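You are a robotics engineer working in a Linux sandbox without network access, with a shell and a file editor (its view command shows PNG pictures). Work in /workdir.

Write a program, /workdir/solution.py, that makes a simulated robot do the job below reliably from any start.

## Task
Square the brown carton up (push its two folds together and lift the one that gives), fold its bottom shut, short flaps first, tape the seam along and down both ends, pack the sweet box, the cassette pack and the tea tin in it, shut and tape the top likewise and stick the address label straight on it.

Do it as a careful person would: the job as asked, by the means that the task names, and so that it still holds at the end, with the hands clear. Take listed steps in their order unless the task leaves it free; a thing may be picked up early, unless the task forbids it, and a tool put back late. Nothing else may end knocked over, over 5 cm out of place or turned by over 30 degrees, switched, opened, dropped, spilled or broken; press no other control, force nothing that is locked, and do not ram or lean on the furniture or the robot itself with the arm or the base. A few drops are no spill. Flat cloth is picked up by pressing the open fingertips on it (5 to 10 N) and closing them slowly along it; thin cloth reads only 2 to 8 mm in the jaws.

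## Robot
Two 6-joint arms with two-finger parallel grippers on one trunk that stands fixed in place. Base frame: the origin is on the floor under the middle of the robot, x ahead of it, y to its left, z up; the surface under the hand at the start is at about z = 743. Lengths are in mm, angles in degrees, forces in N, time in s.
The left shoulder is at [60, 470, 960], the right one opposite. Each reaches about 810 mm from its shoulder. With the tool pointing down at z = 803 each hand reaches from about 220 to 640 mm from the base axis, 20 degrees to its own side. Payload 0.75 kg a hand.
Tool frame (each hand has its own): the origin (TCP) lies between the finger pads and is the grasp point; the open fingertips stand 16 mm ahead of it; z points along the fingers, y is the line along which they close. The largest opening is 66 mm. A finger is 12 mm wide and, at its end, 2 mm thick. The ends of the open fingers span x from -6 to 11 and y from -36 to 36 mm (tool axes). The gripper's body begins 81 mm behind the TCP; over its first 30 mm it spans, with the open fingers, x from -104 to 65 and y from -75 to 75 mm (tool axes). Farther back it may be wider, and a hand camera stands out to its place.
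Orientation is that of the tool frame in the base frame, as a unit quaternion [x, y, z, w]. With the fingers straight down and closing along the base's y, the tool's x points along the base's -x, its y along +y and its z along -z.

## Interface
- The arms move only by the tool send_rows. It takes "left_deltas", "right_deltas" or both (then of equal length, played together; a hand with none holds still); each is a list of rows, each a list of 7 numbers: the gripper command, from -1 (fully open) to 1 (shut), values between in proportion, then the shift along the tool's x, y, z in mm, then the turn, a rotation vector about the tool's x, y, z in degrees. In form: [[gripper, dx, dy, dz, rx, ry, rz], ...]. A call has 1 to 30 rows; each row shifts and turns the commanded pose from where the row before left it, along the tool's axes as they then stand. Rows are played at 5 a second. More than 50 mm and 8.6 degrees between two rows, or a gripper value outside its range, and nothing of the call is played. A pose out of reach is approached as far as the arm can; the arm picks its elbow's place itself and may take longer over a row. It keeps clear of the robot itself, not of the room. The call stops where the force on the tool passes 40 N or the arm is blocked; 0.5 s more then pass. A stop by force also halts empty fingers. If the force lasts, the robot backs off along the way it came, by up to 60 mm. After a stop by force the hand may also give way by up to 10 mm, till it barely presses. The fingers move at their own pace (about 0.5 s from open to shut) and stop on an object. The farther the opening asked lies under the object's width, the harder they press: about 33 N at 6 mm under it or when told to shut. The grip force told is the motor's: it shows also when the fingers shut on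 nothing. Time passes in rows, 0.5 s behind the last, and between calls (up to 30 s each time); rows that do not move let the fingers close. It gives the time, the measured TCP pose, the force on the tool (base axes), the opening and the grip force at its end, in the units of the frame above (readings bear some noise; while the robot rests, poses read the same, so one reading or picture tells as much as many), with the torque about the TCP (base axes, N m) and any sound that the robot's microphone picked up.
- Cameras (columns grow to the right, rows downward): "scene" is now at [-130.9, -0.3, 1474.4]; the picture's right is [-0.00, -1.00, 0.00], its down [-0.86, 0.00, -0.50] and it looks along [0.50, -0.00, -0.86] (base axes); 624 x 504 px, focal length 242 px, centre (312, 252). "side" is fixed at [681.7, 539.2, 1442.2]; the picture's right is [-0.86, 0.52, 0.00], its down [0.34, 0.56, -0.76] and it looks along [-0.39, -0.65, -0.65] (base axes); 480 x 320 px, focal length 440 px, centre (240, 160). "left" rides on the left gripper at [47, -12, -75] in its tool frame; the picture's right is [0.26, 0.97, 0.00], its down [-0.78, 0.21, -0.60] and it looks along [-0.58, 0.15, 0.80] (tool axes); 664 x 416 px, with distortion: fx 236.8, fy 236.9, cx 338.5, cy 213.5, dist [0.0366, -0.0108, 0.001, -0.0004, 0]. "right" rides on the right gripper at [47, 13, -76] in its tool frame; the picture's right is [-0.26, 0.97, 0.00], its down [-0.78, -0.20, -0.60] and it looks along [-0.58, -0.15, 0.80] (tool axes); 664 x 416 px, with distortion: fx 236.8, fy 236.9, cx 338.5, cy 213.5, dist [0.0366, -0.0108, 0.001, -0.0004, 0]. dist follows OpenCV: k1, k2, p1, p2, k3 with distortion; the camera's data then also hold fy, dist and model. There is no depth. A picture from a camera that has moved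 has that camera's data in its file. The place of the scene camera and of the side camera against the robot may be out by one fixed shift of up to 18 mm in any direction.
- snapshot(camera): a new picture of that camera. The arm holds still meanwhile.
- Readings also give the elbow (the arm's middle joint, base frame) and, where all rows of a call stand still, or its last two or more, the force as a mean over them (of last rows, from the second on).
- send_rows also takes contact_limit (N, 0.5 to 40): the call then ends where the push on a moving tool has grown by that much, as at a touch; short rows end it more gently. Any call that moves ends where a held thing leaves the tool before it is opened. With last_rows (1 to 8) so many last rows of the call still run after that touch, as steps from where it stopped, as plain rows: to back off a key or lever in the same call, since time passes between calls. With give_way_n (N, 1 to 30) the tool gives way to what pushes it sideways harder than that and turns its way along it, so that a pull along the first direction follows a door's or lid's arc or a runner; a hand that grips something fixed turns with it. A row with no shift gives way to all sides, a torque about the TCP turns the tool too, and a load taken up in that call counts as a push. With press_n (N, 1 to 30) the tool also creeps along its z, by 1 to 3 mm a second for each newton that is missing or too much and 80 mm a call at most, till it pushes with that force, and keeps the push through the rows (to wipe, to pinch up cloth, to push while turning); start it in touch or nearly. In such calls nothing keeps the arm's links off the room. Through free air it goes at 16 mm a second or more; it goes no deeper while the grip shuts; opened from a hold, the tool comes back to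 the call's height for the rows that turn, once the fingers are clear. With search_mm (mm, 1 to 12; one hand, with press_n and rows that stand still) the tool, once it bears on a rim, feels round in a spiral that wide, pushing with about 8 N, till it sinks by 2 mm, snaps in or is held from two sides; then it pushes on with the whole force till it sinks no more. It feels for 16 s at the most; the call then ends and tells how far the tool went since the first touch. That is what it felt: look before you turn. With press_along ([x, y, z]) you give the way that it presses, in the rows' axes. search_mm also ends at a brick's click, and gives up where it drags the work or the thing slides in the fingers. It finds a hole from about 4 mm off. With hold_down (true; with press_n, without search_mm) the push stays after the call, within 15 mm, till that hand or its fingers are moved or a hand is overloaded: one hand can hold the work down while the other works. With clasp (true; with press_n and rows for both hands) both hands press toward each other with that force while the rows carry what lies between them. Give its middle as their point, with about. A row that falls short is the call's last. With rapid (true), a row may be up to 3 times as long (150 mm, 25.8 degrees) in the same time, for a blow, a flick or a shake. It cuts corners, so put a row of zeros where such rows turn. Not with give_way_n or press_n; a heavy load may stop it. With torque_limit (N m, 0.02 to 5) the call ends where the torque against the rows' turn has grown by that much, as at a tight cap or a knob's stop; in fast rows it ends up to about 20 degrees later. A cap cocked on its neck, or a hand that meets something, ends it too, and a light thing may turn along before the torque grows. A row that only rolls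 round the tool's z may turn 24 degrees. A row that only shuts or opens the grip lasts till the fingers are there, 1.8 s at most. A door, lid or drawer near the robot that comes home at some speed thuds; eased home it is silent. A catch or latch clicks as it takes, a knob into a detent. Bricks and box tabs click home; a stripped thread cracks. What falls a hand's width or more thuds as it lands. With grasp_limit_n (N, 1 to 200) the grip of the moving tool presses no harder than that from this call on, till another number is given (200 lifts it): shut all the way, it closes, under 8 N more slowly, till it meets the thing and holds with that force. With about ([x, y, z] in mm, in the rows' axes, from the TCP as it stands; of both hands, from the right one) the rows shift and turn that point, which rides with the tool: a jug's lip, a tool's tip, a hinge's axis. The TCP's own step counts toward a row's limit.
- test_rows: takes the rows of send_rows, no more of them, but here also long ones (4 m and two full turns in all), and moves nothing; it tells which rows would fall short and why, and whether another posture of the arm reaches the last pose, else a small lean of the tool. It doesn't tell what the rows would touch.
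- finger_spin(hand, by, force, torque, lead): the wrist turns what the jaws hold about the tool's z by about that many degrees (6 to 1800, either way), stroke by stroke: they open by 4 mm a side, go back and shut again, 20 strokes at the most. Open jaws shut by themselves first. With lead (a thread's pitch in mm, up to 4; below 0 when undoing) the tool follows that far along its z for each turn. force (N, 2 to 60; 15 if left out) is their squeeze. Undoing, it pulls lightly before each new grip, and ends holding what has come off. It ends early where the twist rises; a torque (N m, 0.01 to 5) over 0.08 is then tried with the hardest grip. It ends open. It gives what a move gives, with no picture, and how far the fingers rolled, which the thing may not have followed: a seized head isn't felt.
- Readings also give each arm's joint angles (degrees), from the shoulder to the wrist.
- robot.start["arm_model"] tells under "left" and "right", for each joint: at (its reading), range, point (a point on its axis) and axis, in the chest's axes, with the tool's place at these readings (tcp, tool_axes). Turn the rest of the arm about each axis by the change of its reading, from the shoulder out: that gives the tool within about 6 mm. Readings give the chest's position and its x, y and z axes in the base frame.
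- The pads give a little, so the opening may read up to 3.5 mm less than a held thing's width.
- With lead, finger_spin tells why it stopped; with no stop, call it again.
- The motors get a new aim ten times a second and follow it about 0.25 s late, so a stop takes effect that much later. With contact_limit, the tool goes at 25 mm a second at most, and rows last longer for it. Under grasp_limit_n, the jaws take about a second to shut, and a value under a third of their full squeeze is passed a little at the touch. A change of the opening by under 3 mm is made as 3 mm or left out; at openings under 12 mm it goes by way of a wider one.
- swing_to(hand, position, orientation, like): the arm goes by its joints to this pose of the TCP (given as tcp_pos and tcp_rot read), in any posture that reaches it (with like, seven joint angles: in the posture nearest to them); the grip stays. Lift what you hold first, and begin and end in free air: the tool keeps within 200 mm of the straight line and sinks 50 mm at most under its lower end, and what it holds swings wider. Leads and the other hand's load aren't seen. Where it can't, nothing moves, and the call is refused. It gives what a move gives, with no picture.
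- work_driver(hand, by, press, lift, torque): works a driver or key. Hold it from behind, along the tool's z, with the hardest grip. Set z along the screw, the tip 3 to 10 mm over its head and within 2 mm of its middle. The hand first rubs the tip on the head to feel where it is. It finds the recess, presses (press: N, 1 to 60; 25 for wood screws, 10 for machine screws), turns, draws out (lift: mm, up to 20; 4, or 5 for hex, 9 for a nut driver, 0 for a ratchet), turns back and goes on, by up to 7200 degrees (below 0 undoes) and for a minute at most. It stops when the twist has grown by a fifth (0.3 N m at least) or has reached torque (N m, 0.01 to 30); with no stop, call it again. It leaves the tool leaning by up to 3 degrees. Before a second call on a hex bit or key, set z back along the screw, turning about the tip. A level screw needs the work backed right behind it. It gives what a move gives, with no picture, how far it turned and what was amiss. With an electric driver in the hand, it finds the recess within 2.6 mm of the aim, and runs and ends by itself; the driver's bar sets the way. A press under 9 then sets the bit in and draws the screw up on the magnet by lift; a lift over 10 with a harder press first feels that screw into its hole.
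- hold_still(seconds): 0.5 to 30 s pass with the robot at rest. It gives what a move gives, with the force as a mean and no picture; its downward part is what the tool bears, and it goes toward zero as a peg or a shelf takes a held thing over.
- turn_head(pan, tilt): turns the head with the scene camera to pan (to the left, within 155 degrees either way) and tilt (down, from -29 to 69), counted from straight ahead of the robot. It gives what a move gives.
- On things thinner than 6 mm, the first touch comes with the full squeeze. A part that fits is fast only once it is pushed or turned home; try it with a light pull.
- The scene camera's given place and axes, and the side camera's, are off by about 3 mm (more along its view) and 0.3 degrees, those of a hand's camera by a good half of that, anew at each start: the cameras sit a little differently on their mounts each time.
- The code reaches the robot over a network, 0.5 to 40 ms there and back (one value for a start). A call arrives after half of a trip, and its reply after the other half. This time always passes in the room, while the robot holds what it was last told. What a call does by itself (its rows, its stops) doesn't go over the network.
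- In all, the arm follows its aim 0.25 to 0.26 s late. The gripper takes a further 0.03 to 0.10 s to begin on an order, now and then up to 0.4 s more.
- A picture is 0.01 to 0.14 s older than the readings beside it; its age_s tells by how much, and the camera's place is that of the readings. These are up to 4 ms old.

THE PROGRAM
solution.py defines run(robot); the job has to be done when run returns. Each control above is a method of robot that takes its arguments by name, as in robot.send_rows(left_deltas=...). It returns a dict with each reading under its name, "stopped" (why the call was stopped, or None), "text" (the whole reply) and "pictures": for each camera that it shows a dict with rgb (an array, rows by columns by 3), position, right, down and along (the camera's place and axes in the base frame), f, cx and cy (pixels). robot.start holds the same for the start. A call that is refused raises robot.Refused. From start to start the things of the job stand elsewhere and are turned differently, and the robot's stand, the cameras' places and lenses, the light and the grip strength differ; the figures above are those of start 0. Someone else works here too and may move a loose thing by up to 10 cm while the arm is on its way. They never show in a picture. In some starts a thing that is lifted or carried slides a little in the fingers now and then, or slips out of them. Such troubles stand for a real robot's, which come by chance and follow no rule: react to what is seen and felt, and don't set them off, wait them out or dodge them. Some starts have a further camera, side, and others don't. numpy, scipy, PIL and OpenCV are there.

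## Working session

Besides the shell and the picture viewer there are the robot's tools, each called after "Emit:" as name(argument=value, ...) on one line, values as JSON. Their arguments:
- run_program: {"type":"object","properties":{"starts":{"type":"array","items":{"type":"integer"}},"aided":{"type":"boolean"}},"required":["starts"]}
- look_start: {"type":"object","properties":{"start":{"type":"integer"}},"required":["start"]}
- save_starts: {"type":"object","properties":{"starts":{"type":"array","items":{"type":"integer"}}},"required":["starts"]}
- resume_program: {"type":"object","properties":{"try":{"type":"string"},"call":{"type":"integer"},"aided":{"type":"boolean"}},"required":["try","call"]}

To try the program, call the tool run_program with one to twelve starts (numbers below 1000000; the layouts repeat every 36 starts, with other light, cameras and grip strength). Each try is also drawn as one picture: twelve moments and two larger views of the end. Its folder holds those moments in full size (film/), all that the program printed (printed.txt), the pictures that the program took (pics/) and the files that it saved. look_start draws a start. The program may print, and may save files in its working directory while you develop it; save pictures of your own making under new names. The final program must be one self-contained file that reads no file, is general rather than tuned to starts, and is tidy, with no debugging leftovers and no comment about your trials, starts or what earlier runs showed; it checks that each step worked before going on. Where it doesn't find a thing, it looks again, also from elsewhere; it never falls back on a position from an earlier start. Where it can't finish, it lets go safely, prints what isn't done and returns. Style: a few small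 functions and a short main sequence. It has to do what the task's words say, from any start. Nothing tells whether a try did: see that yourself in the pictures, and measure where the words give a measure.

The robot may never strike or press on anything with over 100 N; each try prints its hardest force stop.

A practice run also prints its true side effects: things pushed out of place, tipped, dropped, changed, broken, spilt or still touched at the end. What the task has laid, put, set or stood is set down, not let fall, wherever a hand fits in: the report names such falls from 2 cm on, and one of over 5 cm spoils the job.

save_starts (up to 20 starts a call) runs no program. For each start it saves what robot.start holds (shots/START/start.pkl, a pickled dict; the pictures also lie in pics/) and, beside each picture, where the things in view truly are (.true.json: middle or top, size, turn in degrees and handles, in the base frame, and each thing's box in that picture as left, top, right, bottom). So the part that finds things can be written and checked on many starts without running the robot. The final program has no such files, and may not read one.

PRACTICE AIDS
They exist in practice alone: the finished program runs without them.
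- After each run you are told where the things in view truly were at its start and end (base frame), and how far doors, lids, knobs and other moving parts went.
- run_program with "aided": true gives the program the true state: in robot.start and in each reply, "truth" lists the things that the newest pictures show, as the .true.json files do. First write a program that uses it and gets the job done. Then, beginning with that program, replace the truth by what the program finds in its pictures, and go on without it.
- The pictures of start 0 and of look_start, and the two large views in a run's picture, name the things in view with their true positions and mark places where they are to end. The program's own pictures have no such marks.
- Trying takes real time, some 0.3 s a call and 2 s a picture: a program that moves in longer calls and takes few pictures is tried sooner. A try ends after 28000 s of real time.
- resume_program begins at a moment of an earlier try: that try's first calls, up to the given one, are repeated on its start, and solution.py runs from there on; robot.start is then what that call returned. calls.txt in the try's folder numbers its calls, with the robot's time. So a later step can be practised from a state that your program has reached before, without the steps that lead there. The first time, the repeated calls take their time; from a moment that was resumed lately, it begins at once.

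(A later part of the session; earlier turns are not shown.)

```bash
cd /workdir; cat src/p8_steps.py
```

```text
# ---------------------------------------------------------------- the steps of the job


def moved(paths, shift):
    return {hand: {leg: [aim._replace(T=shift @ aim.T) for aim in aims] for leg, aims in path.items()} for hand, path in paths.items()}


def both(paths, hands=SIDE):
    """The same kind of path for either hand."""
    return {hand: lambda T, hand=hand: paths(T, hand) for hand in hands}


class Job:
    def __init__(self, robot):
        self.cell = Cell(robot)
        self.arms, self.state = self.cell.arms, self.cell.state

    def reach(self, hand, paths, but, above=0, alone=False):
        """Choose a path and take the hand to its start, or so high above it. If it works alone, the other one makes way."""
        rating, postures, path = self.arms.choose(hand, paths, self.cell.obstacles("table", *but), self.arms[hand].load)
        if rating < -6:
            raise Failed(f"the {hand} hand does not get at the {but[0]}")
        if alone and self.arms.room(hand, postures, [])[0].min() < MARGIN:
            self.park(OTHER[hand])
        self.arms.travel(hand, shifted(hand, postures[0], UP * above), next(iter(path.values()))[0].width)
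        return path

    def approach(self, name, above=0, **ways):
        """Take the hands to a thing and look at it from there. Each way gives a hand's paths for a pose of the thing."""
        for _ in range(3):
            before, paths = self.cell.frame(name), {}
            for hand, way in ways.items():
                paths[hand] = self.reach(hand, way(before), [name], above, not (paths or self.arms[OTHER[hand]].force.any()))
            self.cell.locate(name, *ways)
            if steps(before, self.cell.frame(name), 12, 5) == 1:
                return moved(paths, self.cell.frame(name) @ inv(before))
        raise Failed(f"the {name} is not where it was seen")

    def expect(self, name, place, length=15, angle=6):
        """Check that a thing has come to lie where it was taken."""
        self.state[name] = np.array((*place, 0)[:4], float)
        self.cell.locate(name, *SIDE)
        return steps(self.cell.spot(place), self.cell.spot(self.state[name]), length, angle) == 1

    def rise(self, hand, height=80, step=20):
        self.arms.swing(hand, [shifted(hand, self.arms[hand].q, UP * height * share) for share in (0.4, 1)], step)

    def sink(self, hand, T):
        posture = self.arms[hand].posture(T)
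        self.arms.swing(hand, [shifted(hand, posture, UP * height) for height in (65, 30, 0)], 12)

    def park(self, *hands):
        for hand in hands:
            self.arms.travel(hand, PARK)

    def feel(self, hand):
        """Look how a hand holds its load."""
        self.cell.locate_held(hand)
        return self.arms[hand].load.grip

    def pick(self, hand, name, grip):
        """Lift a thing. The tape gun is held loosely at first, so that its handle comes to lean on the gripper."""
        path = self.approach(name, 70, **{hand: lambda T: pick_paths(name, T, grip)})[hand]
        self.sink(hand, path["at"][0].T)
        self.arms.grip(hand, GOODS[name][1] - 15 if name in GOODS else 0, 12)
        self.arms[hand].load = load_of(name, grip if name in GOODS else GUN_HELD)
        self.rise(hand, 100, 15)
        if name not in GOODS:
            self.arms.grip(hand, 0)

    def put(self, hand, place):
        """Set down what a hand holds."""
        arm = self.arms[hand]
        name, grip = arm.load[:2]

        def resting(grip):
            return self.cell.spot(place) @ (pose(grip[:3, 3], GUN_GRIP[:3, :3]) if name == "tape gun" else grip)

        self.reach(hand, [{"at": [Aim(resting(grip))]}], [name], 65)
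        self.sink(hand, raised(resting(self.feel(hand)), -1))
        arm.load, self.state[name], self.cell.toppled[name] = NO_LOAD, np.array((*place, 0)[:4], float), False
        self.arms.grip(hand, jaws_for(name))
        self.rise(hand)
        self.cell.locate(name, hand)

    def shelving(self, name, spot):
        """The best way to take one of the goods to a spot on the plate: its rating, the hand, the grip and the place."""
        cell, arms = self.cell, self.arms

        def rated(hold, hand, azimuth):
            grip, parts = goods_grip(name, azimuth, *hold), cell.obstacles("table", name)
            places = [(*spot, turned, PLATE_TOP - self.state["table"][3]) for turned in (0, 180, 30, -30, 150, 210)]
            aims = [Aim(raised(cell.spot(place), 12) @ grip, width=66) for place in places]
            putting, place = best_of((arms.rate(hand, {"at": [aim]}, parts, load_of(name, grip))[0], place) for aim, place in zip(aims, places))
            return min(putting, arms.choose(hand, pick_paths(name, cell.frame(name), grip), parts)[0]), name, hand, grip, place

        holds = [[55], [62]] if cell.toppled.get(name) else [[0], [20], [-20], [35], [-35], [38, 0.2], [-30, -0.2]]
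        return best_of(itertools.starmap(rated, itertools.product(holds, SIDE, (0, 180))), 6)

    def shelve(self):
        """Move one of the goods to a free spot on the plate: of those that are not there yet, the one that is easiest to get at."""
        places = {name: self.state[name][:2] for name in GOODS if name in self.state}
        waiting = [name for name, place in places.items() if norm(SHELF - place).min() > 30 or self.cell.toppled.get(name)]

        def free_spot(name):
            return max(SHELF, key=lambda spot: min([70, *[norm(places[other] - spot) for other in places if other != name]]))

        if waiting:
            _, name, hand, grip, place = max((self.shelving(name, free_spot(name)) for name in waiting), key=first)
            self.park(OTHER[hand])
            self.pick(hand, name, grip)
            self.put(hand, place)

    def shove_gun(self, place):
        if steps(self.cell.frame("tape gun"), self.cell.spot(place), 18, 9) > 1:
            paths = self.approach("tape gun", right=lambda G: shove_paths(G, self.cell.spot(place)))
            self.arms.follow(paths, touch=10)
            self.arms.grip("right", 0)
            self.arms.follow(paths, carry=12)
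            self.arms.grip("right", 56)
            self.arms.follow(paths, leave=15)
            if not self.expect("tape gun", place, 18, 9):
                raise Failed("the tape gun is not in place")

    def nudge_feeder(self, place):
        def ways(F):
            return nudge_paths(F, min((inv(F) @ self.cell.spot(place))[1, 3], 35))

        if norm(place - self.state["feeder"]) > 15:
            hand = max(SIDE, key=lambda hand: self.arms.choose(hand, ways(self.cell.frame("feeder")), TRUNK)[0])
            self.arms.follow(self.approach("feeder", **{hand: ways}), touch=12, carry=5, leave=15)
            self.expect("feeder", place)

    def drag(self, place):
        """Draw the flat carton to where it can be squared, and turn it there."""
        goal = self.cell.spot(place)
        for _ in range(4):
            if steps(self.floor(), goal, 14, 5) == 1:
                return
            halfway = unturned(self.floor(), goal)
            hands, end = (["right"], halfway) if steps(self.floor(), halfway, 30, 1) > 1 else (SIDE, goal)
            beyond = end @ turn(UP * 3 * np.sign(round(rotvec(inv(self.floor()) @ end)[2])))
            paths = self.approach("carton", **both(lambda _, hand: drag_paths(self.floor(), beyond, hand, end is halfway), hands))
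            self.arms.follow(paths, near=12, touch=3, carry=8, leave=15)
            self.expect("carton", (*end[:2, 3], heading(end[:3, 0])))

    def floor(self):
        return self.cell.spot(self.state["carton"])

    def square(self):
        arms, state = self.arms, self.state

        def span():
            return norm(np.subtract(*[apply(arms[hand].tool, paths[hand]["pop"][0].point) for hand in SIDE]))

        for grasp in ((14, 13), (14, 15), (17, 11), (17, 14)):
            paths = self.approach("carton", **both(lambda _, hand: square_paths(self.floor(), hand, *grasp, state["square"][0])))
            arms.follow(paths, near=10, touch=6)
            flat = span()
            arms.follow(paths, pop=8, start=10)
            if span() < flat - 9 or state["square"][0] > 15:
                break
            arms.move(10, **{hand: (path["near"] + path["touch"] + path["start"])[::-1] for hand, path in paths.items()})
        else:
            raise Failed("neither fold gives")
        state["square"][0] = 89
        arms.follow(paths, lift=12, press=4, leave=20, over=10)
        arms.wait(8)
        arms.follow(paths, back=10)
        self.cell.locate("carton", *SIDE)
        if abs(state["square"][0] - 90) > 12:
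            raise Failed("the carton does not stay square")

    def roll(self, angle, place):
        """Stand the carton up by a quarter turn, or turn it over."""
        paths = self.approach("carton", **both(lambda B, hand: roll_paths(B, self.cell.spot(place), angle, hand)))
        self.arms.follow(paths, touch=12, carry=22, leave=12)
        self.cell.lying, self.cell.flipped, self.cell.taped, self.state["flaps"] = False, angle == -180, False, np.zeros(4)
        self.expect("carton", place)

    def slide(self, place):
        """Take the standing carton to a place, unless it is there."""
        goal = self.cell.spot(place)
        for _ in range(3):
            if steps(self.floor(), goal, 17, 6) > 1:
                paths = self.approach("carton", **both(lambda B, hand: slide_paths([B, goal @ inv(self.floor()) @ B], hand)))
                self.arms.follow(paths, touch=12, carry=20, leave=12)
                self.expect("carton", place)
        if steps(self.floor(), goal, 35, 12) > 1:
            raise Failed("the carton does not follow the hands")

    def check_flaps(self, flaps, angles, share):
        before = self.state["flaps"].copy()
        self.state["flaps"][flaps] = angles
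        self.cell.locate("carton", *SIDE)
        self.cell.track_flaps(self.cell.views, before)
        if (self.state["flaps"][flaps] / angles).min() < share:
            raise Failed("the flaps do not stay folded")

    def fold(self, ways):
        """Both hands fold some flaps and hold them for the card to set."""
        paths = self.approach("carton", **both(lambda B, hand: ways(B, hand, self.state["flaps"])))
        self.arms.follow(paths, fold=10)
        self.arms.wait(3)
        return paths

    def bend(self, place, ways, flaps, angles):
        """Fold some flaps so that they come to rest at about these angles."""
        self.slide(place)
        self.arms.follow(self.fold(ways), leave=15)
        self.check_flaps(flaps, angles, 0.6)

    def shut(self):
        """Fold the long flaps. The left hand takes both of them over and stays on the seam."""
        if not self.cell.taped:
            self.arms.move(15, left=self.fold(fold_paths)["left"]["leave"])
            self.state["flaps"][LONG] = 88, 45
        self.arms.follow(self.approach("carton", left=lambda B: [hold_path(B)]), hold=10)
        self.rise("right")
        self.check_flaps(LONG, 88, 0.85)

    def bring(self, name, grip, path):
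        """The right hand fetches a thing to the start of its path on the carton. Gives that path for the thing as it is held."""
        self.pick("right", name, grip)
        self.approach("carton", right=lambda B: [path(B, self.arms["right"].load.grip)])
        return path(self.cell.frame("carton"), self.feel("right"))

    def tape(self, place, rest):
        """Shut the long flaps, run the gun up one end, along the seam and down the other end, and lay it down."""
        cell, self.state["flaps"][LONG] = self.cell, np.minimum(self.state["flaps"][LONG], 48)
        self.slide(place)
        self.shut()
        paths = {"right": self.attempt(["right"], self.bring, "tape gun", GUN_GRIP, tape_path), "left": hold_path(cell.frame("carton"))}
        self.arms.follow(paths, press=10, near=10, up=5, aside=12, along=7, down=4, cut=8)
        self.attempt(["right"], self.lay_down, rest)
        self.rise("left")
        cell.taped, self.state["square"][0] = True, 90
        self.approach("carton", **both(look_paths))
        gaps = cell.tape_gaps()
        cell.taped = (gaps < END).sum() < 85
        if len(gaps):
            raise Flawed("the tape has gaps") if cell.taped else Failed("the tape does not stick")

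    def lay_down(self, place):
        if not self.arms["right"].load.name:
            self.pick("right", "tape gun", GUN_GRIP)
        self.put("right", place)

    def pack(self, place, name):
        arms, cell = self.arms, self.cell
        if not self.packed(name):
            self.shelve()
            self.slide(place)
            self.park("left")
            B, parts = cell.frame("carton"), cell.obstacles("table", "carton")
            _, grip = best_of((arms.rate("right", pack_path(B, name, grip), parts)[0], grip) for grip in packing_grips(name))
            paths = {"right": self.bring(name, grip, lambda B, grip: pack_path(B, name, grip))}
            arms.follow(paths, lower=12)
            T, arms["right"].load = cell.frame(name), NO_LOAD
            self.state[name] = np.array([*T[:2, 3], heading(T[:3, 0]), 8])
            arms.grip("right", GOODS[name][1] + 8)
            arms.follow(paths, leave=20)
            cell.locate(name, "right")
        if not self.packed(name):
            raise Lost(name)
        del self.state[name]

    def packed(self, name):
        return (np.abs(apply(inv(self.cell.frame("carton")), self.cell.frame(name)[:3, 3]))[:2] < HINGE).all()

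    def label(self, plan):
        """One hand peels the label and lays it on a long flap; the other one presses it on."""
        arms, cell = self.arms, self.cell
        _, R, (hand, other), L = plan.labelling(cell.frame("carton"))
        paths = self.approach("feeder", **{hand: lambda F: [peel_path(F, R)]})
        arms.follow(paths, near=6, touch=6)
        arms.grip(hand, 0)
        arms.follow(paths, lift=6)
        paths = self.approach("carton", **{hand: lambda B: [lay_path(B @ L, R)]})
        self.state["label"] = cell.place(cell.frame("feeder") @ OFFERED)
        if cell.score(cell.views, "label")[0] > 0.4:
            raise Failed("the label stays on its feeder")
        self.state["label"] = cell.place(cell.frame("carton") @ L)
        arms.follow(paths, lay=7)
        paths[other] = self.reach(other, smooth_paths(cell.frame("label")), ["carton"])
        arms.follow(paths, press=8, leave=6, dab=8)

    def check_label(self):
        self.approach("carton", **both(look_paths))
        found = self.cell.track(self.cell.views, "label") > 0.25
        if not (found and self.packed("label") and abs(wrap(self.state["label"][2] - self.state["carton"][2], 90)) < 6):
            raise Failed("the label is not straight on the carton")

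    def let_go(self, hands):
        """Get the hands clear and put back what they hold, as far as that goes."""
        def put_back(hand):
            if self.arms[hand].load.name:
                self.put(hand, self.state[self.arms[hand].load.name])

        for action, hand in itertools.product((self.arms.ease, self.rise, put_back, self.park), hands):
            with contextlib.suppress(Failed):
                action(hand)

    def attempt(self, hands, step, *arguments):
        """Try a step a few times. After a failure these hands get clear, and what is lost is looked for."""
        for tries_left in (3, 2, 1, 0):
            try:
                return step(*arguments)
            except Failed as failure:
                self.let_go(hands)
                if not tries_left:
                    raise
                if isinstance(failure, Lost):
                    self.cell.recover(failure.name, "right")
```

```bash
cd /workdir; cat mk; cat dev/dog.py; cat dev/harness.py; cat o2; ls dev runs | head -150
```

```text
#!/usr/bin/env python3
# mk [TRUTH=2 VERB=1 STOP=99 DOG=3600 CK=runs/x/ck5.pkl X=extra.py]
import sys,glob,base64,pickle,subprocess
o=dict(TRUTH=0,VERB=0,STOP=99,DOG=4000,CK='',MARK='',FILM='',MAXF=3,EVERY=1,X=''); o.update(a.split('=') for a in sys.argv[1:])
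R=lambda f:open(f if f[0]=='/' else '/workdir/'+f).read()
src='\n\n'.join(open(f).read() for f in sorted(glob.glob('/workdir/src/p*.py')))
src+='\n'+R('dev/dog.py').replace('900',str(o['DOG']))+R('dev/shim.py')+R('dev/truth.py')+R('dev/harness.py')
src+=f"\nTRUTH,VERB,STOP={o['TRUTH']},{o['VERB']},{o['STOP']}\nMARK,FILM,MAXF=[{o['MARK']}],[{o['FILM']}],{o['MAXF']}\nEVERY={o['EVERY']}\nCK=None\n"
if o['CK']:
    b=open(o['CK'],'rb').read(); src+=f"CK=pickle.loads(base64.b64decode({base64.b64encode(b)}))\n"; print('resume at call',pickle.loads(b)['n'])
if o['X']: src+=R(o['X'])
open('/workdir/solution.py','w').write(src); compile(src,'s','exec'); subprocess.run('date')
import threading as _th, os as _os
_dog=_th.Timer(900,lambda:_os._exit(3)); _dog.daemon=True; _dog.start()
import base64,copy
STAMP=[0]; LOG=[]; VIEWS=[]
def fresh(n0): return {k:t for k,t in R.T.items() if t['n']>n0}
def cstate(C): return dict(state=copy.deepcopy(C.state),**{k:copy.deepcopy(v) for k,v in C.__dict__.items() if k not in('state','arms','robot','views')})
_snap=Cell.snap
def snap(C,c):
    v=_snap(C,c); VIEWS.append((c,dict(v.picture,rgb=cv2.imencode('.jpg',v.rgb,[1,96,cv2.IMWRITE_JPEG_SAMPLING_FACTOR,0x111111])[1]),v.joints,v.widths)); return v
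Cell.snap=snap
def loads(C): return {h:(C.arms[h].load.name,C.arms[h].load.grip) for h in SIDE}
def keep(**k): LOG.append(0); pickle.dump(dict(k,views=VIEWS[:],step=STAMP[0],call=R.n,loads=loads(J.cell)),open(f'obs{len(LOG):03d}.pkl','wb')); VIEWS.clear()
_loc,_held,_sur=Cell.locate,Cell.locate_held,Cell.survey
def survey(C):
    _sur(C); keep(kind='survey',T=R.T,after=cstate(C))
    E={n:[(C.state[k]-v)[:3] for k,v in true_state(C,R.T,n).items() if k==n] for n in THINGS}
    print(' dz',f(C.state['table'][3]-R.T['sweet box']['foot_top_z'][0],1),*[n[:4]+f(e) for n,e in E.items() if np.abs(e).max(initial=0)>3.5])
def locate(C,n,*h,**k):
    n0=R.n; VIEWS.clear(); before=cstate(C); trouble=None; out=None
    try: out=_loc(C,n,*h,**k)
    except Failed as e: trouble=e
    T=fresh(n0); ts=true_state(C,T,n) if T else {}; keep(kind='locate',name=n,kw=k,before=before,after=cstate(C),T=T,true=ts)
    E={k:C.state[k]-v for k,v in ts.items()}; bad=any(abs(e[:2 if n=='tea tin' else 4]).max()>(20 if k=='flaps' else 12) for k,e in E.items() if not(k=='flaps' and C.taped)); mv=norm(C.state[n][:2]-before['state'][n][:2])
    if mv>25: print(f'[o{len(LOG)} {n[:4]} moved {mv:.0f}]',end=' ')
    if VERB or bad or trouble: print(f'  o{len(LOG)}',n[:5],*[f(v[:3] if k==n else v) for k,v in ts.items()],*(['err',*map(f,E.values())] if bad and TRUTH<2 else []),trouble or '')
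    if TRUTH>1 or TRUTH and (bad or trouble): C.state.update(ts)
    elif trouble: raise trouble
    return out
def held(C,h):
    n,g=C.arms[h].load[:2]; n0=R.n; VIEWS.clear(); before=cstate(C); _held(C,h); G=C.arms[h].load.grip; T=fresh(n0); t=true_grip(C,T,h,n,G); keep(kind='held',name=n,hand=h,grip=g,got=G,before=before,T=T,true=t)
    p=ROLLER if n=='tape gun' else UP*20; e=apply(inv(G),p)-apply(inv(t),p); d=apply(inv(G),p)-apply(inv(g),p)
    if norm(e)>9 or norm(d)>12: print(f'  o{len(LOG)} held',n[:5],'slid',f(d),'err',f(e),end=' ')
Cell.locate,Cell.locate_held,Cell.survey=locate,held,survey
_rec=Cell.recover
def recover(C,n,h):
    n0=R.n; VIEWS.clear(); before=cstate(C)
    try: _rec(C,n,h)
    finally: T=fresh(n0); t=T.get(TN.get(n,n),{}); keep(kind='seek',name=n,before=before,T=T,true={}); print(f'  o{len(LOG)} sought',n[:5],f(C.state[n]),C.toppled.get(n),*[t.get(k,'') for k in('centre','yaw','tilt')])
Cell.recover=recover
_tg=Cell.tape_gaps
def tg(C):
    g=_tg(C)
    if len(g): print('[gaps',len(g),f(g[[0,-1]]-END),end='] ')
    return g
Cell.tape_gaps=tg
_tf=Cell.track_flaps
def tf(C,V,b):
    a=C.state['flaps'].copy(); _tf(C,V,b)
    if np.abs(a-C.state['flaps']).max()>15: print('[flaps',f(a),f(C.state['flaps']),end='] ')
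Cell.track_flaps=tf
def mark(J,*tag):
    x=[R.T.get('left wall',{}).get('now')]; a=J.arms['right']
    if a.load.name=='tape gun':
        g=true_grip(J.cell,R.T,'right','tape gun',a.load.grip); C=J.cell; B=C.spot(true_state(C,fresh(R.n-1),'carton')['carton'])@inv(J.floor())@C.frame('carton'); x=['rol',f(apply(inv(B)@a.tool@inv(g),ROLLER)-UP*LID),R.T['red tape gun']['tilt'],f(g[:3,3]),a.opening]
    print(' m',*tag,R.n,*[f(R.last[h+'_wrist_force'])+f((J.arms[h].tool-J.arms[h].aim)[:3,3]) for h in SIDE],*x)
Job.mark=mark
_lg=Job.let_go
def let_go(J,hs):
    import sys; e=sys.exc_info()[1]; print('FAILED',str(e)[:70],*[fr.name for fr in traceback.extract_tb(e.__traceback__)][1:4]); J.cell.snap('scene'); FAILS.append(0)
    if len(FAILS)>MAXF: raise KeyError('too many failures')
    _lg(J,hs)
Job.let_go=let_go; FAILS=[]
_call=Arms.call; JL=[]
def call(A,c,**k):
    r=_call(A,c,**k)
    for h in SIDE:
        a=A[h]
        if h+'_deltas' in k: JL.append((h,R.n,STAMP[0],a.load.weight,norm(a.force),a.sent,a.joints,a.meant,a.way,False))
    return r
Arms.call=call
_le=Arms.learn
def learn(A,*hs):
    for h in hs: a=A[h]; JL.append((h,R.n,STAMP[0],a.load.weight,norm(a.force),a.sent,a.joints,a.meant,a.way,True))
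    _le(A,*hs)
Arms.learn=learn
_fo=Arms.follow
def follow(A,paths,**legs):
    for k,v in legs.items():
        if STAMP[0] in FILM:
            P={h:p[k] for h,p in paths.items() if k in p}; n=len([*P.values()][0])
            for i in range(0,n,EVERY):
                A.move(v,**{h:p[i:i+EVERY] for h,p in P.items()}); n0=R.n; R.snapshot(camera='side' if SIDECAM else 'scene'); A['right'].load.name or print(*map(f,true_state(J.cell,fresh(n0),'carton').values()),end=''); mark(J,k,i)
            if k=='near': A.learn(*P)
            continue
        _fo(A,paths,**{k:v})
        if STAMP[0] in MARK: mark(J,k)
Arms.follow=follow
_Plan=Plan
def Plan(C):
    global PLAN
    if CK: PLAN=_Plan.__new__(_Plan); PLAN.__dict__.update(CK['plan'],cell=C)
    else: PLAN=_Plan(C); print(' plan',*[f'g{a:.0f}{f(g)} s{b:.0f}{f(q)} t{c:.0f}{f(t)}' for a,g,b,q,c,t in PLAN.log[-1:]])
    return PLAN
_seq=sequence
def sequence(job):
    global J
    J=job; C=job.cell
    if CK:
        C.state.update(CK['cell'].pop('state')); C.__dict__.update(CK['cell']); job.__dict__.update(CK['job'])
        for h in SIDE:
            a=job.arms[h]; a.__dict__.update(CK[h]); a.load=Load(*a.load)
    for i,step in enumerate(_seq(job)):
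        if CK and i<CK['i']: continue
        if i>=STOP: return
        STAMP[0]=i; print(f'{i}:{step[1].__name__}@{R.n+(CK["n"] if CK else 0)}',end=' ')
        if i: pickle.dump(dict(i=i,n=R.n+(CK['n'] if CK else 0),cell=cstate(C),job={k:v for k,v in job.__dict__.items() if k not in('cell','arms','state')},plan={k:v for k,v in PLAN.__dict__.items() if k!='cell'},**{h:{k:tuple(v) if k=='load' else v for k,v in job.arms[h].__dict__.items() if k!='state'} for h in SIDE}),open(f'ck{i}.pkl','wb'))
        yield step
_run=globals().get('run')
def run(robot):
    global R,SIDECAM
    try: robot.snapshot(camera='side'); SIDECAM=True
    except Exception: SIDECAM=False
    R=Rec(robot); R.n=int(SIDECAM); t0=time.process_time()
    try:
        if _run: _run(R)
        else:
            for what,step,*a in sequence(Job(R)): step(*a)
    except Failed as e: print('FAILED',e,[fr.name for fr in traceback.extract_tb(e.__traceback__)][1:])
    except Exception as e: print(repr(e),[(x.name,x.lineno) for x in traceback.extract_tb(e.__traceback__)][-4:])
    R.snapshot(camera='scene'); SIDECAM and R.snapshot(camera='side'); R.turn_head(pan=150,tilt=0); R.snapshot(camera='scene')
    pickle.dump(JL,open('joints.pkl','wb')); print('cpu',round(time.process_time()-t0),'t',R.last.get('t'))
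#!/bin/bash
# compact logs
cd /workdir; N=${1:-$(ls -dt runs/* | head -1 | xargs basename | cut -c1-3)}
for d in $(ls -dv runs/${N}_start${2:-*}); do echo "== $(basename $d)"; python3 - $d/out.txt <<'P'
import re,sys
s=open(sys.argv[1]).read().replace('\n',' ')
s=re.sub(r'\[\d+ (rip|snap|, )+\]','',s); s=re.sub(r' plan g\S+ \S+ \S+','',s); s=re.sub(r' dz \S+','',s); s=re.sub(r' +',' ',s)
s=re.sub(r'(\d+:\w+@\d+ )+(\d+:\w+@\d+)',r'\2',s); s=re.sub(r'stopped in row|the force on the tool passed its limit|it found no way there; nothing moved','',s)
print(s[:int(__import__('os').environ.get('W',900))])
P
done; date
dev:
ba.py
bot1.py
box1.py
cal1.py
cal2.py
cal3.py
dims.pkl
dog.py
dry.py
dry2.py
e_1.py
e_2.py
e_3.py
e_4.py
e_cal.py
e_label_ok.py
e_pack_ok.py
e_short_ok.py
e_sq.py
e_sq_ok.py
e_sqvar.py
e_survey.py
e_tape1.py
e_tape_ok.py
e_thr.py
e_top.py
ed.py
ends.py
ev.py
gun1.py
harness.py
idx.py
jl.py
kin.py
lay.py
lg.py
lib0.py
mont.py
ob.py
obm.py
off.py
ol.py
plan_test.py
rect.py
shim.py
st
stiff.py
survey_test.py
sv.py
t_cell.py
t_drift.py
t_fr.py
t_held.py
t_loc.py
t_pass.py
t_show.py
t_state.py
t_sur.py
top.py
truth.py
views.py
vis.py
x_down.py

runs:
003_start7
004_start11
004_start18
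004_start23
005_start11
006_start11
007_start11
008_start16
008_start3
009_start11
010_start11
011_start11
012_start11
013_start11
014_start11
015_start11
016_start11
017_start11
018_start11
019_start11
020_start11
021_start11
022_start11
023_start11
024_start11
025_start11
026_start11
027_start11
028_start11
029_start11
030_start11
031_start11
032_start11
033_start11
034_start11
035_start11
036_start11
037_start11
038_start11
039_start11
040_start11
041_start11
042_start11
043_start11
044_start11
045_start11
046_start11
047_start11
048_start11
049_start11
050_start11
051_start11
052_start11
053_start11
054_start11
055_start11
056_start11
057_start11
058_start11
059_start11
060_start11
061_start11
062_start11
063_start11
064_start11
065_start11
066_start11
067_start11
068_start11
069_start11
070_start11
071_start11
072_start11
073_start11
074_start11
075_start0
075_start1
075_start10
075_start11
075_start2
075_start3
075_start4
075_start5
075_start6
```

```bash
cd /workdir; W=1500 ./o2 107; cat dev/ev.py dev/ol.py dev/obm.py dev/jl.py dev/ends.py dev/shim.py dev/truth.py
```

```text
== 107_start2
0:survey@1 tape(-6 -3 0) s5(380 -130 -90) t8(410 -110 -40) 8:square@115 [o14 cart moved 28] 10:bend@151 !! 161  21 (left hand): the held thing left the tool; the commanded pose is no [-4.1, 5.5, -2.1] [1.2, 0.8, 1.4] 24:park@470 cpu 253 t 1091.7 
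== 107_start6
0:survey@1 tape(-6 1 -1) cart(-4 0 -1) s6(380 -80 -90) t6(410 -110 -40) 7:drag@113 [o16 cart moved 29] [o20 cart moved 27] 11:tape@213 o35 held tape slid (13 -2 -5) err (-3 1 -6) [gaps 22 (52 10)] FAILED the tape has gaps tape o45 held tape slid (-6 -2 7) err (-6 4 -6) 19:tape@512 o79 held tape slid (2 0 1) err (-4 5 -8) 24:park@639 cpu 305 t 1443.8 
== 107_start13
0:survey@1 s7(355 -130 -90) t8(410 -110 -40) 1:shelve@53 [61 thud] !! 61  5 (left hand): the held thing left the tool; the commanded pose is now [-1.0, 1.7, -1.1] [-0.5, 0.4, -0.2] FAILED the tea tin is not where it should be shelve put reach o3 sought tea t (506 89 152 0) True [506.0, 90.0, 770.0] -29.0 89 2:shelve@88 !! 97  7 (left hand): the held thing left the tool; the commanded pose is now [-2.0, 4.6, 0.1] [1.0, 0.7, -0.3] FAILED the sweet box is not where it should be shelve pick rise o8 sought sweet (364 -7 13 0) False [366.0, -5.0, 762.0] 13.0 0 3:shelve@127 FAILED the tea tin is not where it should be shelve pick rise o13 sought tea t (505 89 152 0) True [506.0, 90.0, 770.0] -29.0 89 FAILED the tea tin is not where it should be shelve pick rise o15 sought tea t (506 89 152 0) True [506.0, 90.0, 770.0] -29.0 89 FAILED the tea tin is not where it should be shelve pick rise o17 sought tea t (505 89 152 0) True [506.0, 90.0, 770.0] -29.0 89 FAILED the tea tin is not where it should be shelve pick rise KeyError('too many failures') [('run', 1981), ('run', 1805), ('attempt', 1764), ('let_go', 1926)] cpu 270 t 482.3 
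== 107_start14
0:survey@1 tape(5 3 0) cart(4 5 0) s4(380 -130 -90) t6(410 -110 -40) 2:shelve@67 FAILED the sweet box is not where it should be shelve pick rise o6 sought sweet (190 -6 3 0) False [297.0, -1.0, 749.0] -174.0 0 3:shelve@102 [105 right hand out of reach, approached as far as the arm can: row 21 (row 21: the arm would meet the ro] FAILED right hand out of reach, approached as far as the arm can shelve pick approach [115 right hand out of reach, approached as far as the arm can: row 21 (row 21: the arm would meet the ro] FAILED right hand out of reach, approached as far as the arm can shelve pick approach [125 right hand out of reach, approached as far as the arm can: row 21 (row 21: the arm would meet the ro] FAILED right hand out of reach, approached as far as the arm can shelve pick approach [135 right hand out of reach, approached as far as the arm can: row 21 (row 21: the arm would meet the ro] FAILED right hand out of reach, approached as far as the arm can shelve pick approach Not done: making room, and all that follows it (right hand out of reach, approached as far as the arm can). cpu 128 t 319.6 
== 107_start18
0:survey@1 tape(-5 -1 0) leaf(-3 -4 -1) s4(380 -130 -90) t8(410 -110 -40) 11:tape@189 o30 held tape slid (4 -2 -3) err (9 -5 -2) 24:park@507 cpu 251 t 1186.0 
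== 107_start22
0:survey@1 swee(5 5 0) cass(3 7 1) tea (4 8 0) tape(11 6 0) feed(4 7 1) cart(4 6 0) leaf(8 9 1) s7(380 -130 -90) t9(410 -110 -40) 8:square@131 [o16 cart moved 28] FAILED neither fold gives square [o21 cart moved 26] [o23 cart moved 29] 10:bend@228 !! 236  21 (right hand): the held thing left the tool; the commanded pose is n [-2.6, 3.3, 0.9] [1.5, 0.8, 0.7] !! 237  1 (right hand): the held thing left the tool; the commanded pose is no [1.2, -3.5, 1.3] [1.3, 2.9, 3.7] 11:tape@242 o37 held tape slid (3 -4 1) err (15 -12 2) !! 309  3 (right hand): the held thing left the tool; the commanded pose is no [-1.4, 2.1, 1.4] [0.4, 0.4, -0.7] FAILED the tape gun is not where it should be lay_down put sink o38 sought tape (406 -615 18 0) False [398.0, -623.0, 779.0] 17.0 0 o40 held tape slid (3 -2 -4) err (10 -7 2) 18:bend@463 o64 carto (88) (-57 87 4 50) (392 -117 -33) err (2) (0 1 36 38) (4 4 -1 0) [flaps (-56 88 40 88) (-56 86 40 46)] FAILED the flaps do not stay folded bend check_flaps o67 carto (88) (-57 87 4 50) (401 -113 -37) err (2) (1 -1 40 -4) (4 6 0 0) 19:tape@521 o78 held tape slid (11 -2 2) err (11 -10 2) 24:park@642 cpu 324 t 1489.2 
== 107_start23
0:survey@1 s7(355 -130 -90) t7(410 -110 -40) 8:square@126 FAILED the carton does not stay square square 10:bend@192 !! 201  21 (left hand): the held thing left the tool; the commanded pose is no [-0.3, 2.5, 1.1] [0.2, 2.0, 0.8] 11:tape@207 [o27 cart moved 48] o27 carto (88) (3 88 50 85) (447 -77 -47) err (0) (90 1 -2 -1) (-3 -1 -1 0) o28 carto (88) (3 88 50 85) (447 -77 -47) err (-1) (89 1 0 -1) (-3 -1 0 0) o29 carto (88) (4 90 90 90) (450 -74 -47) err (-1) (85 -1 0 -6) (-4 0 -1 0) [255 refused ] o31 carto (88) (4 90 90 90) (450 -74 -47) err (-3) (82 0 -2 -6) (-4 -2 0 0) o32 held tape slid (-19 1 15) err (3 -2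 1) truth misfit (10) [o35 cart moved 127] o35 carto (90) (4 88 71 88) (398 -12 -17) err (0) (82 1 17 -5) (92 56 -44 0) [o36 cart moved 79] o36 carto (90) (4 88 53 87) (407 -5 -15) err (0) (82 2 35 -3) (148 92 -54 0) o37 carto (90) (7 88 53 87) (430 -5 1) err (0) (79 2 35 -3) (124 90 -72 0) [gaps 136 (52 51)] FAILED the tape does not stick tape [o38 cart moved 50] o38 carto (88) (5 89 53 86) (437 -21 9) err (1) (43 1 -2 -2) (146 146 -85 0) truth misfit (13) [o39 cart moved 34] o39 carto (92) (14 87 52 89) (455 -22 18) err (-4) (34 3 0 -5) (125 114 -94 0) [o40 cart moved 32] o40 carto (87) (90 132 43 90) (484 -109 25) err (6) (-43 -42 12 -6) (101 232 -115 0) FAILED the carton is not where it was seen tape slide approach [o41 cart moved 52] o41 carto (92) (90 90 43 90) (484 -48 31) err (1) (-46 0 8 -6) (94 223 -127 0) FAILED the left arm finds no free way tape slide approa
== 107_start40
0:survey@1 swee(4 -5 -1) cass(6 -4 0) tea (5 -3 0) tape(2 -5 -1) feed(4 -7 -1) leaf(3 -10 -1) s7(355 -130 -90) t5(410 -110 -40) 3:shelve@86 o9 held sweet slid (1 -2 -3) err (-13 -5 -10) 7:drag@104 [o12 cart moved 136] [o14 cart moved 117] [o16 cart moved 110] [o18 cart moved 90] 8:square@145 FAILED the left hand does not get at the carton square approach reach FAILED the left hand does not get at the carton square approach reach FAILED the left hand does not get at the carton square approach reach FAILED the left hand does not get at the carton square approach reach Not done: squaring the carton, and all that follows it (the left hand does not get at the carton). cpu 153 t 416.6 
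== 107_start45
0:survey@1 s7(380 -130 -90) t9(410 -110 -40) 10:bend@177 !! 186  21 (left hand): the held thing left the tool; the commanded pose is no [-1.7, 2.7, 1.8] [0.8, 0.4, -0.5] 19:tape@407 o63 held tape slid (8 -1 -5) err (8 -3 -4) 24:park@525 cpu 261 t 1234.3 
== 107_start48
0:survey@1 s6(355 -130 -83) t6(410 -110 -40) 3:shelve@86 !! 92  7 (right hand):  at 48 N (the re [-0.8, 1.1, -0.3] [0.5, 0.4, -0.7] FAILED  7 (right hand):  shelve pick sink 8:square@154 [o19 cart moved 26] 23:check_label@526 FAILED the label is not straight on the carton check_label FAILED the label is not straight on the carton check_label FAILED the label is not straight on the carton check_label FAILED the label is not straight on the carton check_label Not done: labelling it, and all that follows it (the label is not straight on the carton). cpu 271 t 1334.3 
== 107_start51
0:survey@1 tape(4 0 0) cart(4 2 0) s7(330 -155 -90) t6(385 -160 -50) 8:square@129 [o16 cart moved 27] 24:park@506 cpu 256 t 1197.5 
== 107_start57
0:survey@1 s-1(355 -130 -76) t6(410 -110 -40) 8:square@141 [o18 cart moved 29] 24:park@507 cpu 284 t 1156.7 
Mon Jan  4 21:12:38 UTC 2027
exec(open('/workdir/dev/sv.py').read())
import copy
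def obs(p):
    if not p.endswith('pkl'): r,n=p.split('/'); p=glob.glob(f'/workdir/runs/{r.replace("_","_start")}/obs{int(n):03d}.pkl')[0]
    o=pickle.load(open(p,'rb')); o['id']=p.split('/')[-2].replace('start','')+'/'+str(int(p[-7:-4]))
    if o['kind']=='survey': return o,None,None
    C=cell(0); b=copy.deepcopy(o['before']); C.state.update(b.pop('state')); C.__dict__.update(b)
    if 'lower' in b:
        C.flipped=b['lower']>0; C.taped=o['step'] in(11,20,21) or o['step']==12 and not C.flipped
        if C.taped or C.flipped: C.state['square'][0]=90
    if o['kind']=='held': o['loads'][o['hand']]=(o['name'],GUN_HELD if o['name']=='tape gun' else o['grip'])
    for h,(n,g) in o['loads'].items(): C.arms[h].load=load_of(n,g) if n else NO_LOAD
    V=[View(c,dict(p,rgb=cv2.imdecode(p['rgb'],1)),j,w) for c,p,j,w in o['views']]
    for h in SIDE: C.arms[h].joints=V[0].joints[h]; C.arms[h].opening=V[0].widths[h]
    return o,C,V
def allobs(pat,kind,names=None):
    for p in sorted(glob.glob(f'/workdir/runs/{pat}*/obs*.pkl')):
        o=pickle.load(open(p,'rb'))
        if o['kind']==kind and (not names or o['name'] in names) and len(o['true']): yield obs(p)
def errs(C,o): return {k:C.state[k]-v for k,v in o['true'].items()}
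def why(C,hand,paths,parts,load=NO_LOAD,top=4):
    out=[]
    for i,path in enumerate(paths):
        k,Q=C.arms.rate(hand,path,parts,load); aims=[a for l in path.values() for a in l]; m,r=arm_balls(hand,Q,max(a.width or 0 for a in aims),load.balls); D=distance(m,parts)-r-5
        L=np.minimum(Q-LOWEST,HIGHEST-Q); c={f'q{L.min(0).argmin()+1}@{L.min(1).argmin()}/{len(Q)}':L.min(),f'ball{D.min(0).argmin()}{f(m.reshape(-1,3)[D.argmin()])}':D.min()/2,'low':(m[...,2]-r)[:,:BODY_BALLS].min()-C.state['table'][3],'swing':(90-abs(np.diff(Q[:,3],prepend=Q[0,3])).max())/5,'q5~0':abs(Q[:,4]).min()-5}
        out.append((k,f'#{i}:'+' '.join(f'{n}={v:.0f}' for n,v in c.items() if v<6)))
    return ' | '.join(s for k,s in sorted(out,reverse=True)[:top])
def layout(s):
    C=cell(s); S=pickle.load(open(f'/workdir/dev/st/L{s}.pkl','rb')); C.state.update(S); C.wood=BROWN; return C
# ol.py 094_12 a b : list observations
exec(open('/workdir/dev/ev.py').read())
for k in range(int(sys.argv[2]),int(sys.argv[3])+1):
    o,C,V=obs(f'{sys.argv[1]}/{k}'); n=o['name']; A=o.get('after',o['before'])['state']
    print(k,f's{o["step"]}@{o["call"]}',o['kind'][:4],n[:5],*(['exp',f(C.state[n][:3]),'got',f(A[n][:3]),'true',f(o['true'].get(n,ZERO)[:3])] if o['kind']=='locate' else []),*[h[0]+f(forward(h,V[0].joints[h]+A[h])[:3,3]-UP*A['table'][3]) for h in SIDE if h in [v.camera for v in V]])
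# obm.py cols scale run/obs:cams ... : pictures of observations from several runs
exec(open('/workdir/dev/sv.py').read())
ims=[]
for a in sys.argv[3:]:
    r,a=a.split('/'); n,*c=a.split(':'); d=glob.glob(f'/workdir/runs/{r.replace("_","_start")}')[0]; o=pickle.load(open(f'{d}/obs{int(n):03d}.pkl','rb'))
    for cam,p,j,w in o['views']:
        if not c or cam[0] in c[0]:
            im=cv2.imdecode(p['rgb'],1)
            if cam=='scene': im=cv2.resize(im[110:318,150:482],None,fx=2,fy=2,interpolation=cv2.INTER_CUBIC)
            im=cv2.resize(im,None,fx=float(sys.argv[2]),fy=float(sys.argv[2]),interpolation=cv2.INTER_AREA); cv2.putText(im,r+'/'+n+cam,(2,12),0,.45,(0,255,255)); ims.append(im)
sheet(ims,int(sys.argv[1]))
exec(open('/workdir/dev/sv.py').read())
d,hh,a,b=sys.argv[1:]
for h,n,st,w,F,sent,j,meant,way,le in pickle.load(open(glob.glob(f'runs/{d.replace("_","_start")}/joints.pkl')[0],'rb')):
    if int(a)<=n<=int(b) and not le and h[0]==hh: print(n,f(F),f(meant),'j-meant',f(j-meant,1),'j-sent',f(j-sent,1),f(way),f((forward(h,j)-forward(h,meant))[:3,3]))
import cv2,glob,sys,numpy as np
ims=[]
for d in sorted(glob.glob(f'/workdir/runs/{sys.argv[1]}_*'),key=lambda d:int(d.split('start')[1])):
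    if len(sys.argv)>2 and d.split('start')[1] not in sys.argv[2:]: continue
    n=lambda c:sorted(glob.glob(f'{d}/pics/*_{c}.png'),key=lambda p:int(p.split('/')[-1].split('_')[0]))
    im=cv2.resize(cv2.imread(n('scene')[-2])[165:315,210:410],None,fx=2,fy=2,interpolation=cv2.INTER_CUBIC)
    s=cv2.imread(n('side')[-1])[20:260,60:460] if n('side') else np.zeros((240,400,3),np.uint8)
    ims.append(cv2.putText(np.vstack([im,s]),d.split('start')[1],(5,20),0,.7,(0,255,255),2))
cv2.imwrite('/workdir/v/a.png',np.hstack(ims))
# ---- dev only
import builtins, pickle, time, traceback
np.set_printoptions(precision=1, suppress=True, linewidth=190)
OUT=open('out.txt','w')
def print(*a,**k): builtins.print(*a,**k,file=OUT,flush=True)
class Rec:
    def __init__(s,r): s.r=r; s.start=r.start; s.Refused=r.Refused; s.T={}; s.n=0; s.last=r.start; s.pics=[]; s.note(r.start)
    def note(s,rep):
        for t in rep.get('truth') or []: s.T[t['name'].replace('brown carton ','')]=dict(t,n=s.n)
        for l in rep['text'].split('\n'):
            if 'heard' in l or 'out of reach' in l or 'clear' in l: print(f'[{s.n}',l.replace('heard: ','')[:100],end='] ')
        if rep['stopped']: print('   !!',s.n,rep['stopped'][:85],rep.get('left_wrist_force'),rep.get('right_wrist_force'))
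        if 'left_width' in rep: s.last=rep
    def __getattr__(s,k):
        def f(**kw):
            s.n+=1
            try: rep=getattr(s.r,k)(**kw)
            except s.Refused as e: print(f'[{s.n} refused',str(e)[:60],end='] '); raise
            s.note(rep)
            return rep
        return f
TN={'tape gun':'red tape gun','feeder':'label feeder','carton':'brown carton'}
def f(a,d=0): return '('+' '.join(f'{x+0:.{d}f}'.replace('-0','0') if abs(x)<.5 and not d else f'{x:.{d}f}' for x in np.ravel(a))+')'
def true_state(C,T,n):
    S=C.state
    if n!='carton':
        t=T.get(TN.get(n,n))
        if t is None: return {}
        a=S[n][2]+wrap(t['yaw']-S[n][2],180 if n in GOODS else 360)*(n!='tea tin')
        return {n:np.array([*t['centre'][:2],a,S[n][3]])}
    from scipy.optimize import least_squares
    o={}; sq=next((180-T[k]['now'] if k=='back wall' else T[k]['now'] for k in('left wall','right wall','back wall') if k in T),S['square'][0])
    e,W=('top',('back','right','front','left')) if C.flipped else ('bottom',('front','right','back','left'))
    o['square']=np.array([180-sq if C.flipped else sq]); o['flaps']=np.array([T.get(f'{k} {e} flap',{'now':a})['now'] for k,a in zip(W,S['flaps'])],float)
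    keep=S['carton'],S['square']; S['square']=o['square']
    def res(p):
        S['carton']=np.array([*p,0]); r=[(p-keep[0][:3])*.003]
        for k,(w,l,h) in zip(W,carton_walls(C.frame('carton'),S['square'][0])):
            t=T.get('brown carton' if k=='front' else k+' wall')
            if t: r.append((w[:3,3]-t['centre'])[:2])
            for ee in('top','bottom'):
                t=T.get(f'{k} {ee} flap')
                if t: r.append((apply(w,UP*h*(1 if ee==e else -1))-t['pivot'])[:2]); r.append([20*np.dot(np.cross(w[:3,0],t['axis']),UP)])
        return np.concatenate(r)
    s=least_squares(res,keep[0][:3]); S['carton'],S['square']=keep; o['carton']=np.array([*s.x,0])
    if abs(s.fun).max()>5: print('   truth misfit',f(abs(s.fun).max()))
    return o
def true_grip(C,T,h,n,g):
    t=T.get(TN.get(n,n))
    if t is None: return g
    tool=C.arms[h].tool
    if n!='tape gun':
        G=inv(g); G[:3,3]+=apply(inv(tool),t['centre'])-apply(G,UP*GOODS[n][2]/2); return inv(G)
    c,k=apply(inv(tool),[t['centre'],t['handles'][0]]); x=unit((c-k)*[1,0,1]); G=np.column_stack([x,-Y,np.cross(x,-Y)])
    y=np.degrees(np.arcsin(-(c-k)[1]/94.6))-10.7; return inv(pose(c,G@rot(UP*y))@pose(-UP*29))
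```

```bash
cd /workdir; python3 dev/ends.py 107 2 6 18 22 && cp v/a.png v/b.png && python3 dev/ends.py 107 45 48 51 57 && python3 -c "
import cv2,numpy as np
cv2.imwrite('v/a.png',np.vstack([cv2.imread('v/b.png'),cv2.imread('v/a.png')]))"; ls runs/107_start2 | head -30
```

```text
calls.txt
ck1.pkl
ck10.pkl
ck11.pkl
ck12.pkl
ck13.pkl
ck14.pkl
ck15.pkl
ck16.pkl
ck17.pkl
ck18.pkl
ck19.pkl
ck2.pkl
ck20.pkl
ck21.pkl
ck22.pkl
ck23.pkl
ck24.pkl
ck3.pkl
ck4.pkl
ck5.pkl
ck6.pkl
ck7.pkl
ck8.pkl
ck9.pkl
film
film.png
joints.pkl
obs001.pkl
obs002.pkl
```

View /workdir/v/a.png

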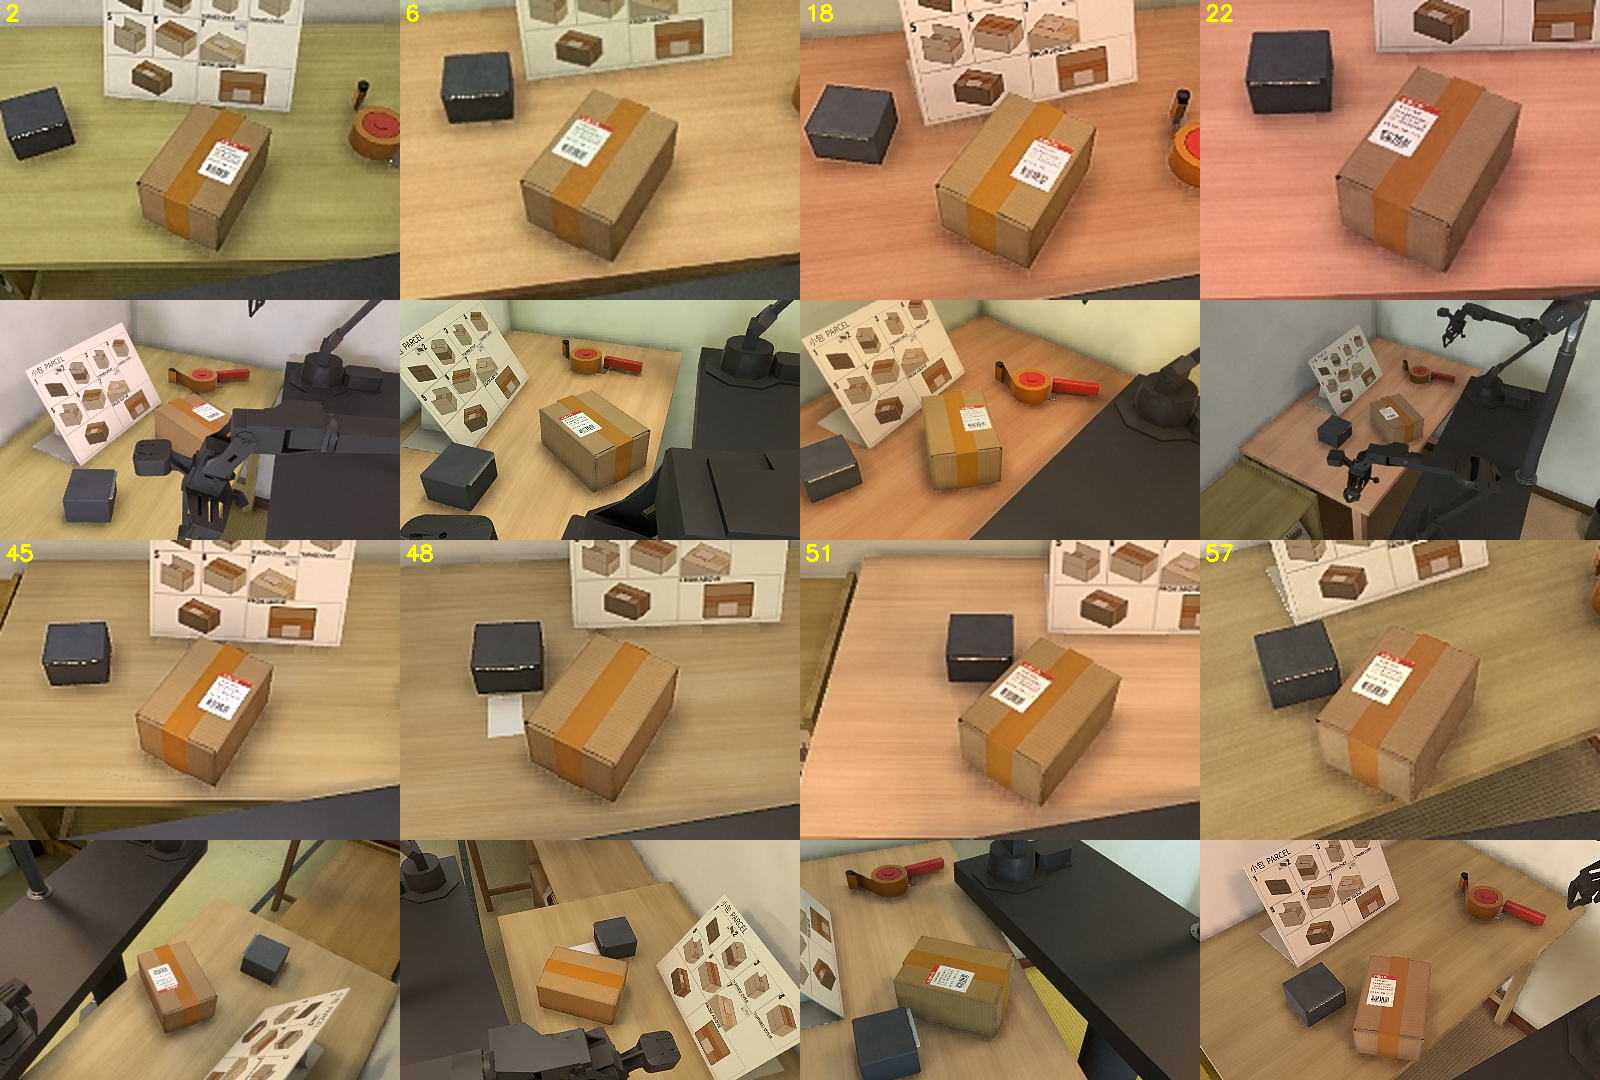

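```bash
cd /workdir; export OMP_NUM_THREADS=1; timeout 200 python3 dev/ol.py 107_13 2 17; sed -n 127,150p runs/107_start13/calls.txt | cut -c1-200; timeout 100 python3 dev/obm.py 2 1 107_13/12 107_13/13
```

```text
2 s1@57 loca tea t exp (427 115 0) got (427 114 0) true (427 115 0) l(428 114 126)
3 s1@72 seek tea t r(300 -513 310)
4 s1@77 loca casse exp (340 134 70) got (341 135 70) true (339 135 70) l(344 133 124)
5 s1@83 held casse l(55 -85 208)
6 s1@88 loca casse exp (55 -85 -30) got (52 -85 -30) true (52 -86 -30) l(54 -83 221)
7 s2@94 loca sweet exp (366 -7 13) got (367 -7 13) true (366 -6 13) l(361 -8 100)
8 s2@109 seek sweet r(301 -512 308)
9 s2@115 loca sweet exp (364 -7 13) got (366 -6 13) true (366 -5 13) l(361 -8 102)
10 s2@122 held sweet l(55 81 181)
11 s2@127 loca sweet exp (55 80 0) got (49 79 0) true (50 79 -0) l(52 78 195)
12 s3@131 loca tea t exp (506 89 152) got (507 89 152) true (506 90 152) r(497 72 95)
13 s3@143 seek tea t r(300 -511 306)
14 s3@148 loca tea t exp (505 89 152) got (506 89 152) true (506 90 152) r(498 71 98)
15 s3@160 seek tea t r(302 -512 307)
16 s3@165 loca tea t exp (506 89 152) got (506 89 152) true (506 90 152) r(495 70 93)
17 s3@177 seek tea t r(301 -510 307)
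127 292.7 s snapshot
128 299.4 s send_rows
129 304.9 s send_rows
130 304.9 s snapshot
131 304.9 s snapshot
132 307.1 s send_rows
133 309.9 s send_rows
134 312.0 s send_rows
135 312.0 s snapshot
136 312.7 s send_rows
137 313.9 s send_rows
138 315.9 s send_rows
139 317.5 s send_rows
140 318.8 s send_rows
141 323.8 s send_rows
142 323.8 s snapshot
143 323.9 s snapshot
144 354.6 s send_rows
145 359.9 s send_rows
146 361.0 s send_rows
147 361.0 s snapshot
148 361.0 s snapshot
149 363.2 s send_rows
150 366.4 s send_rows
```

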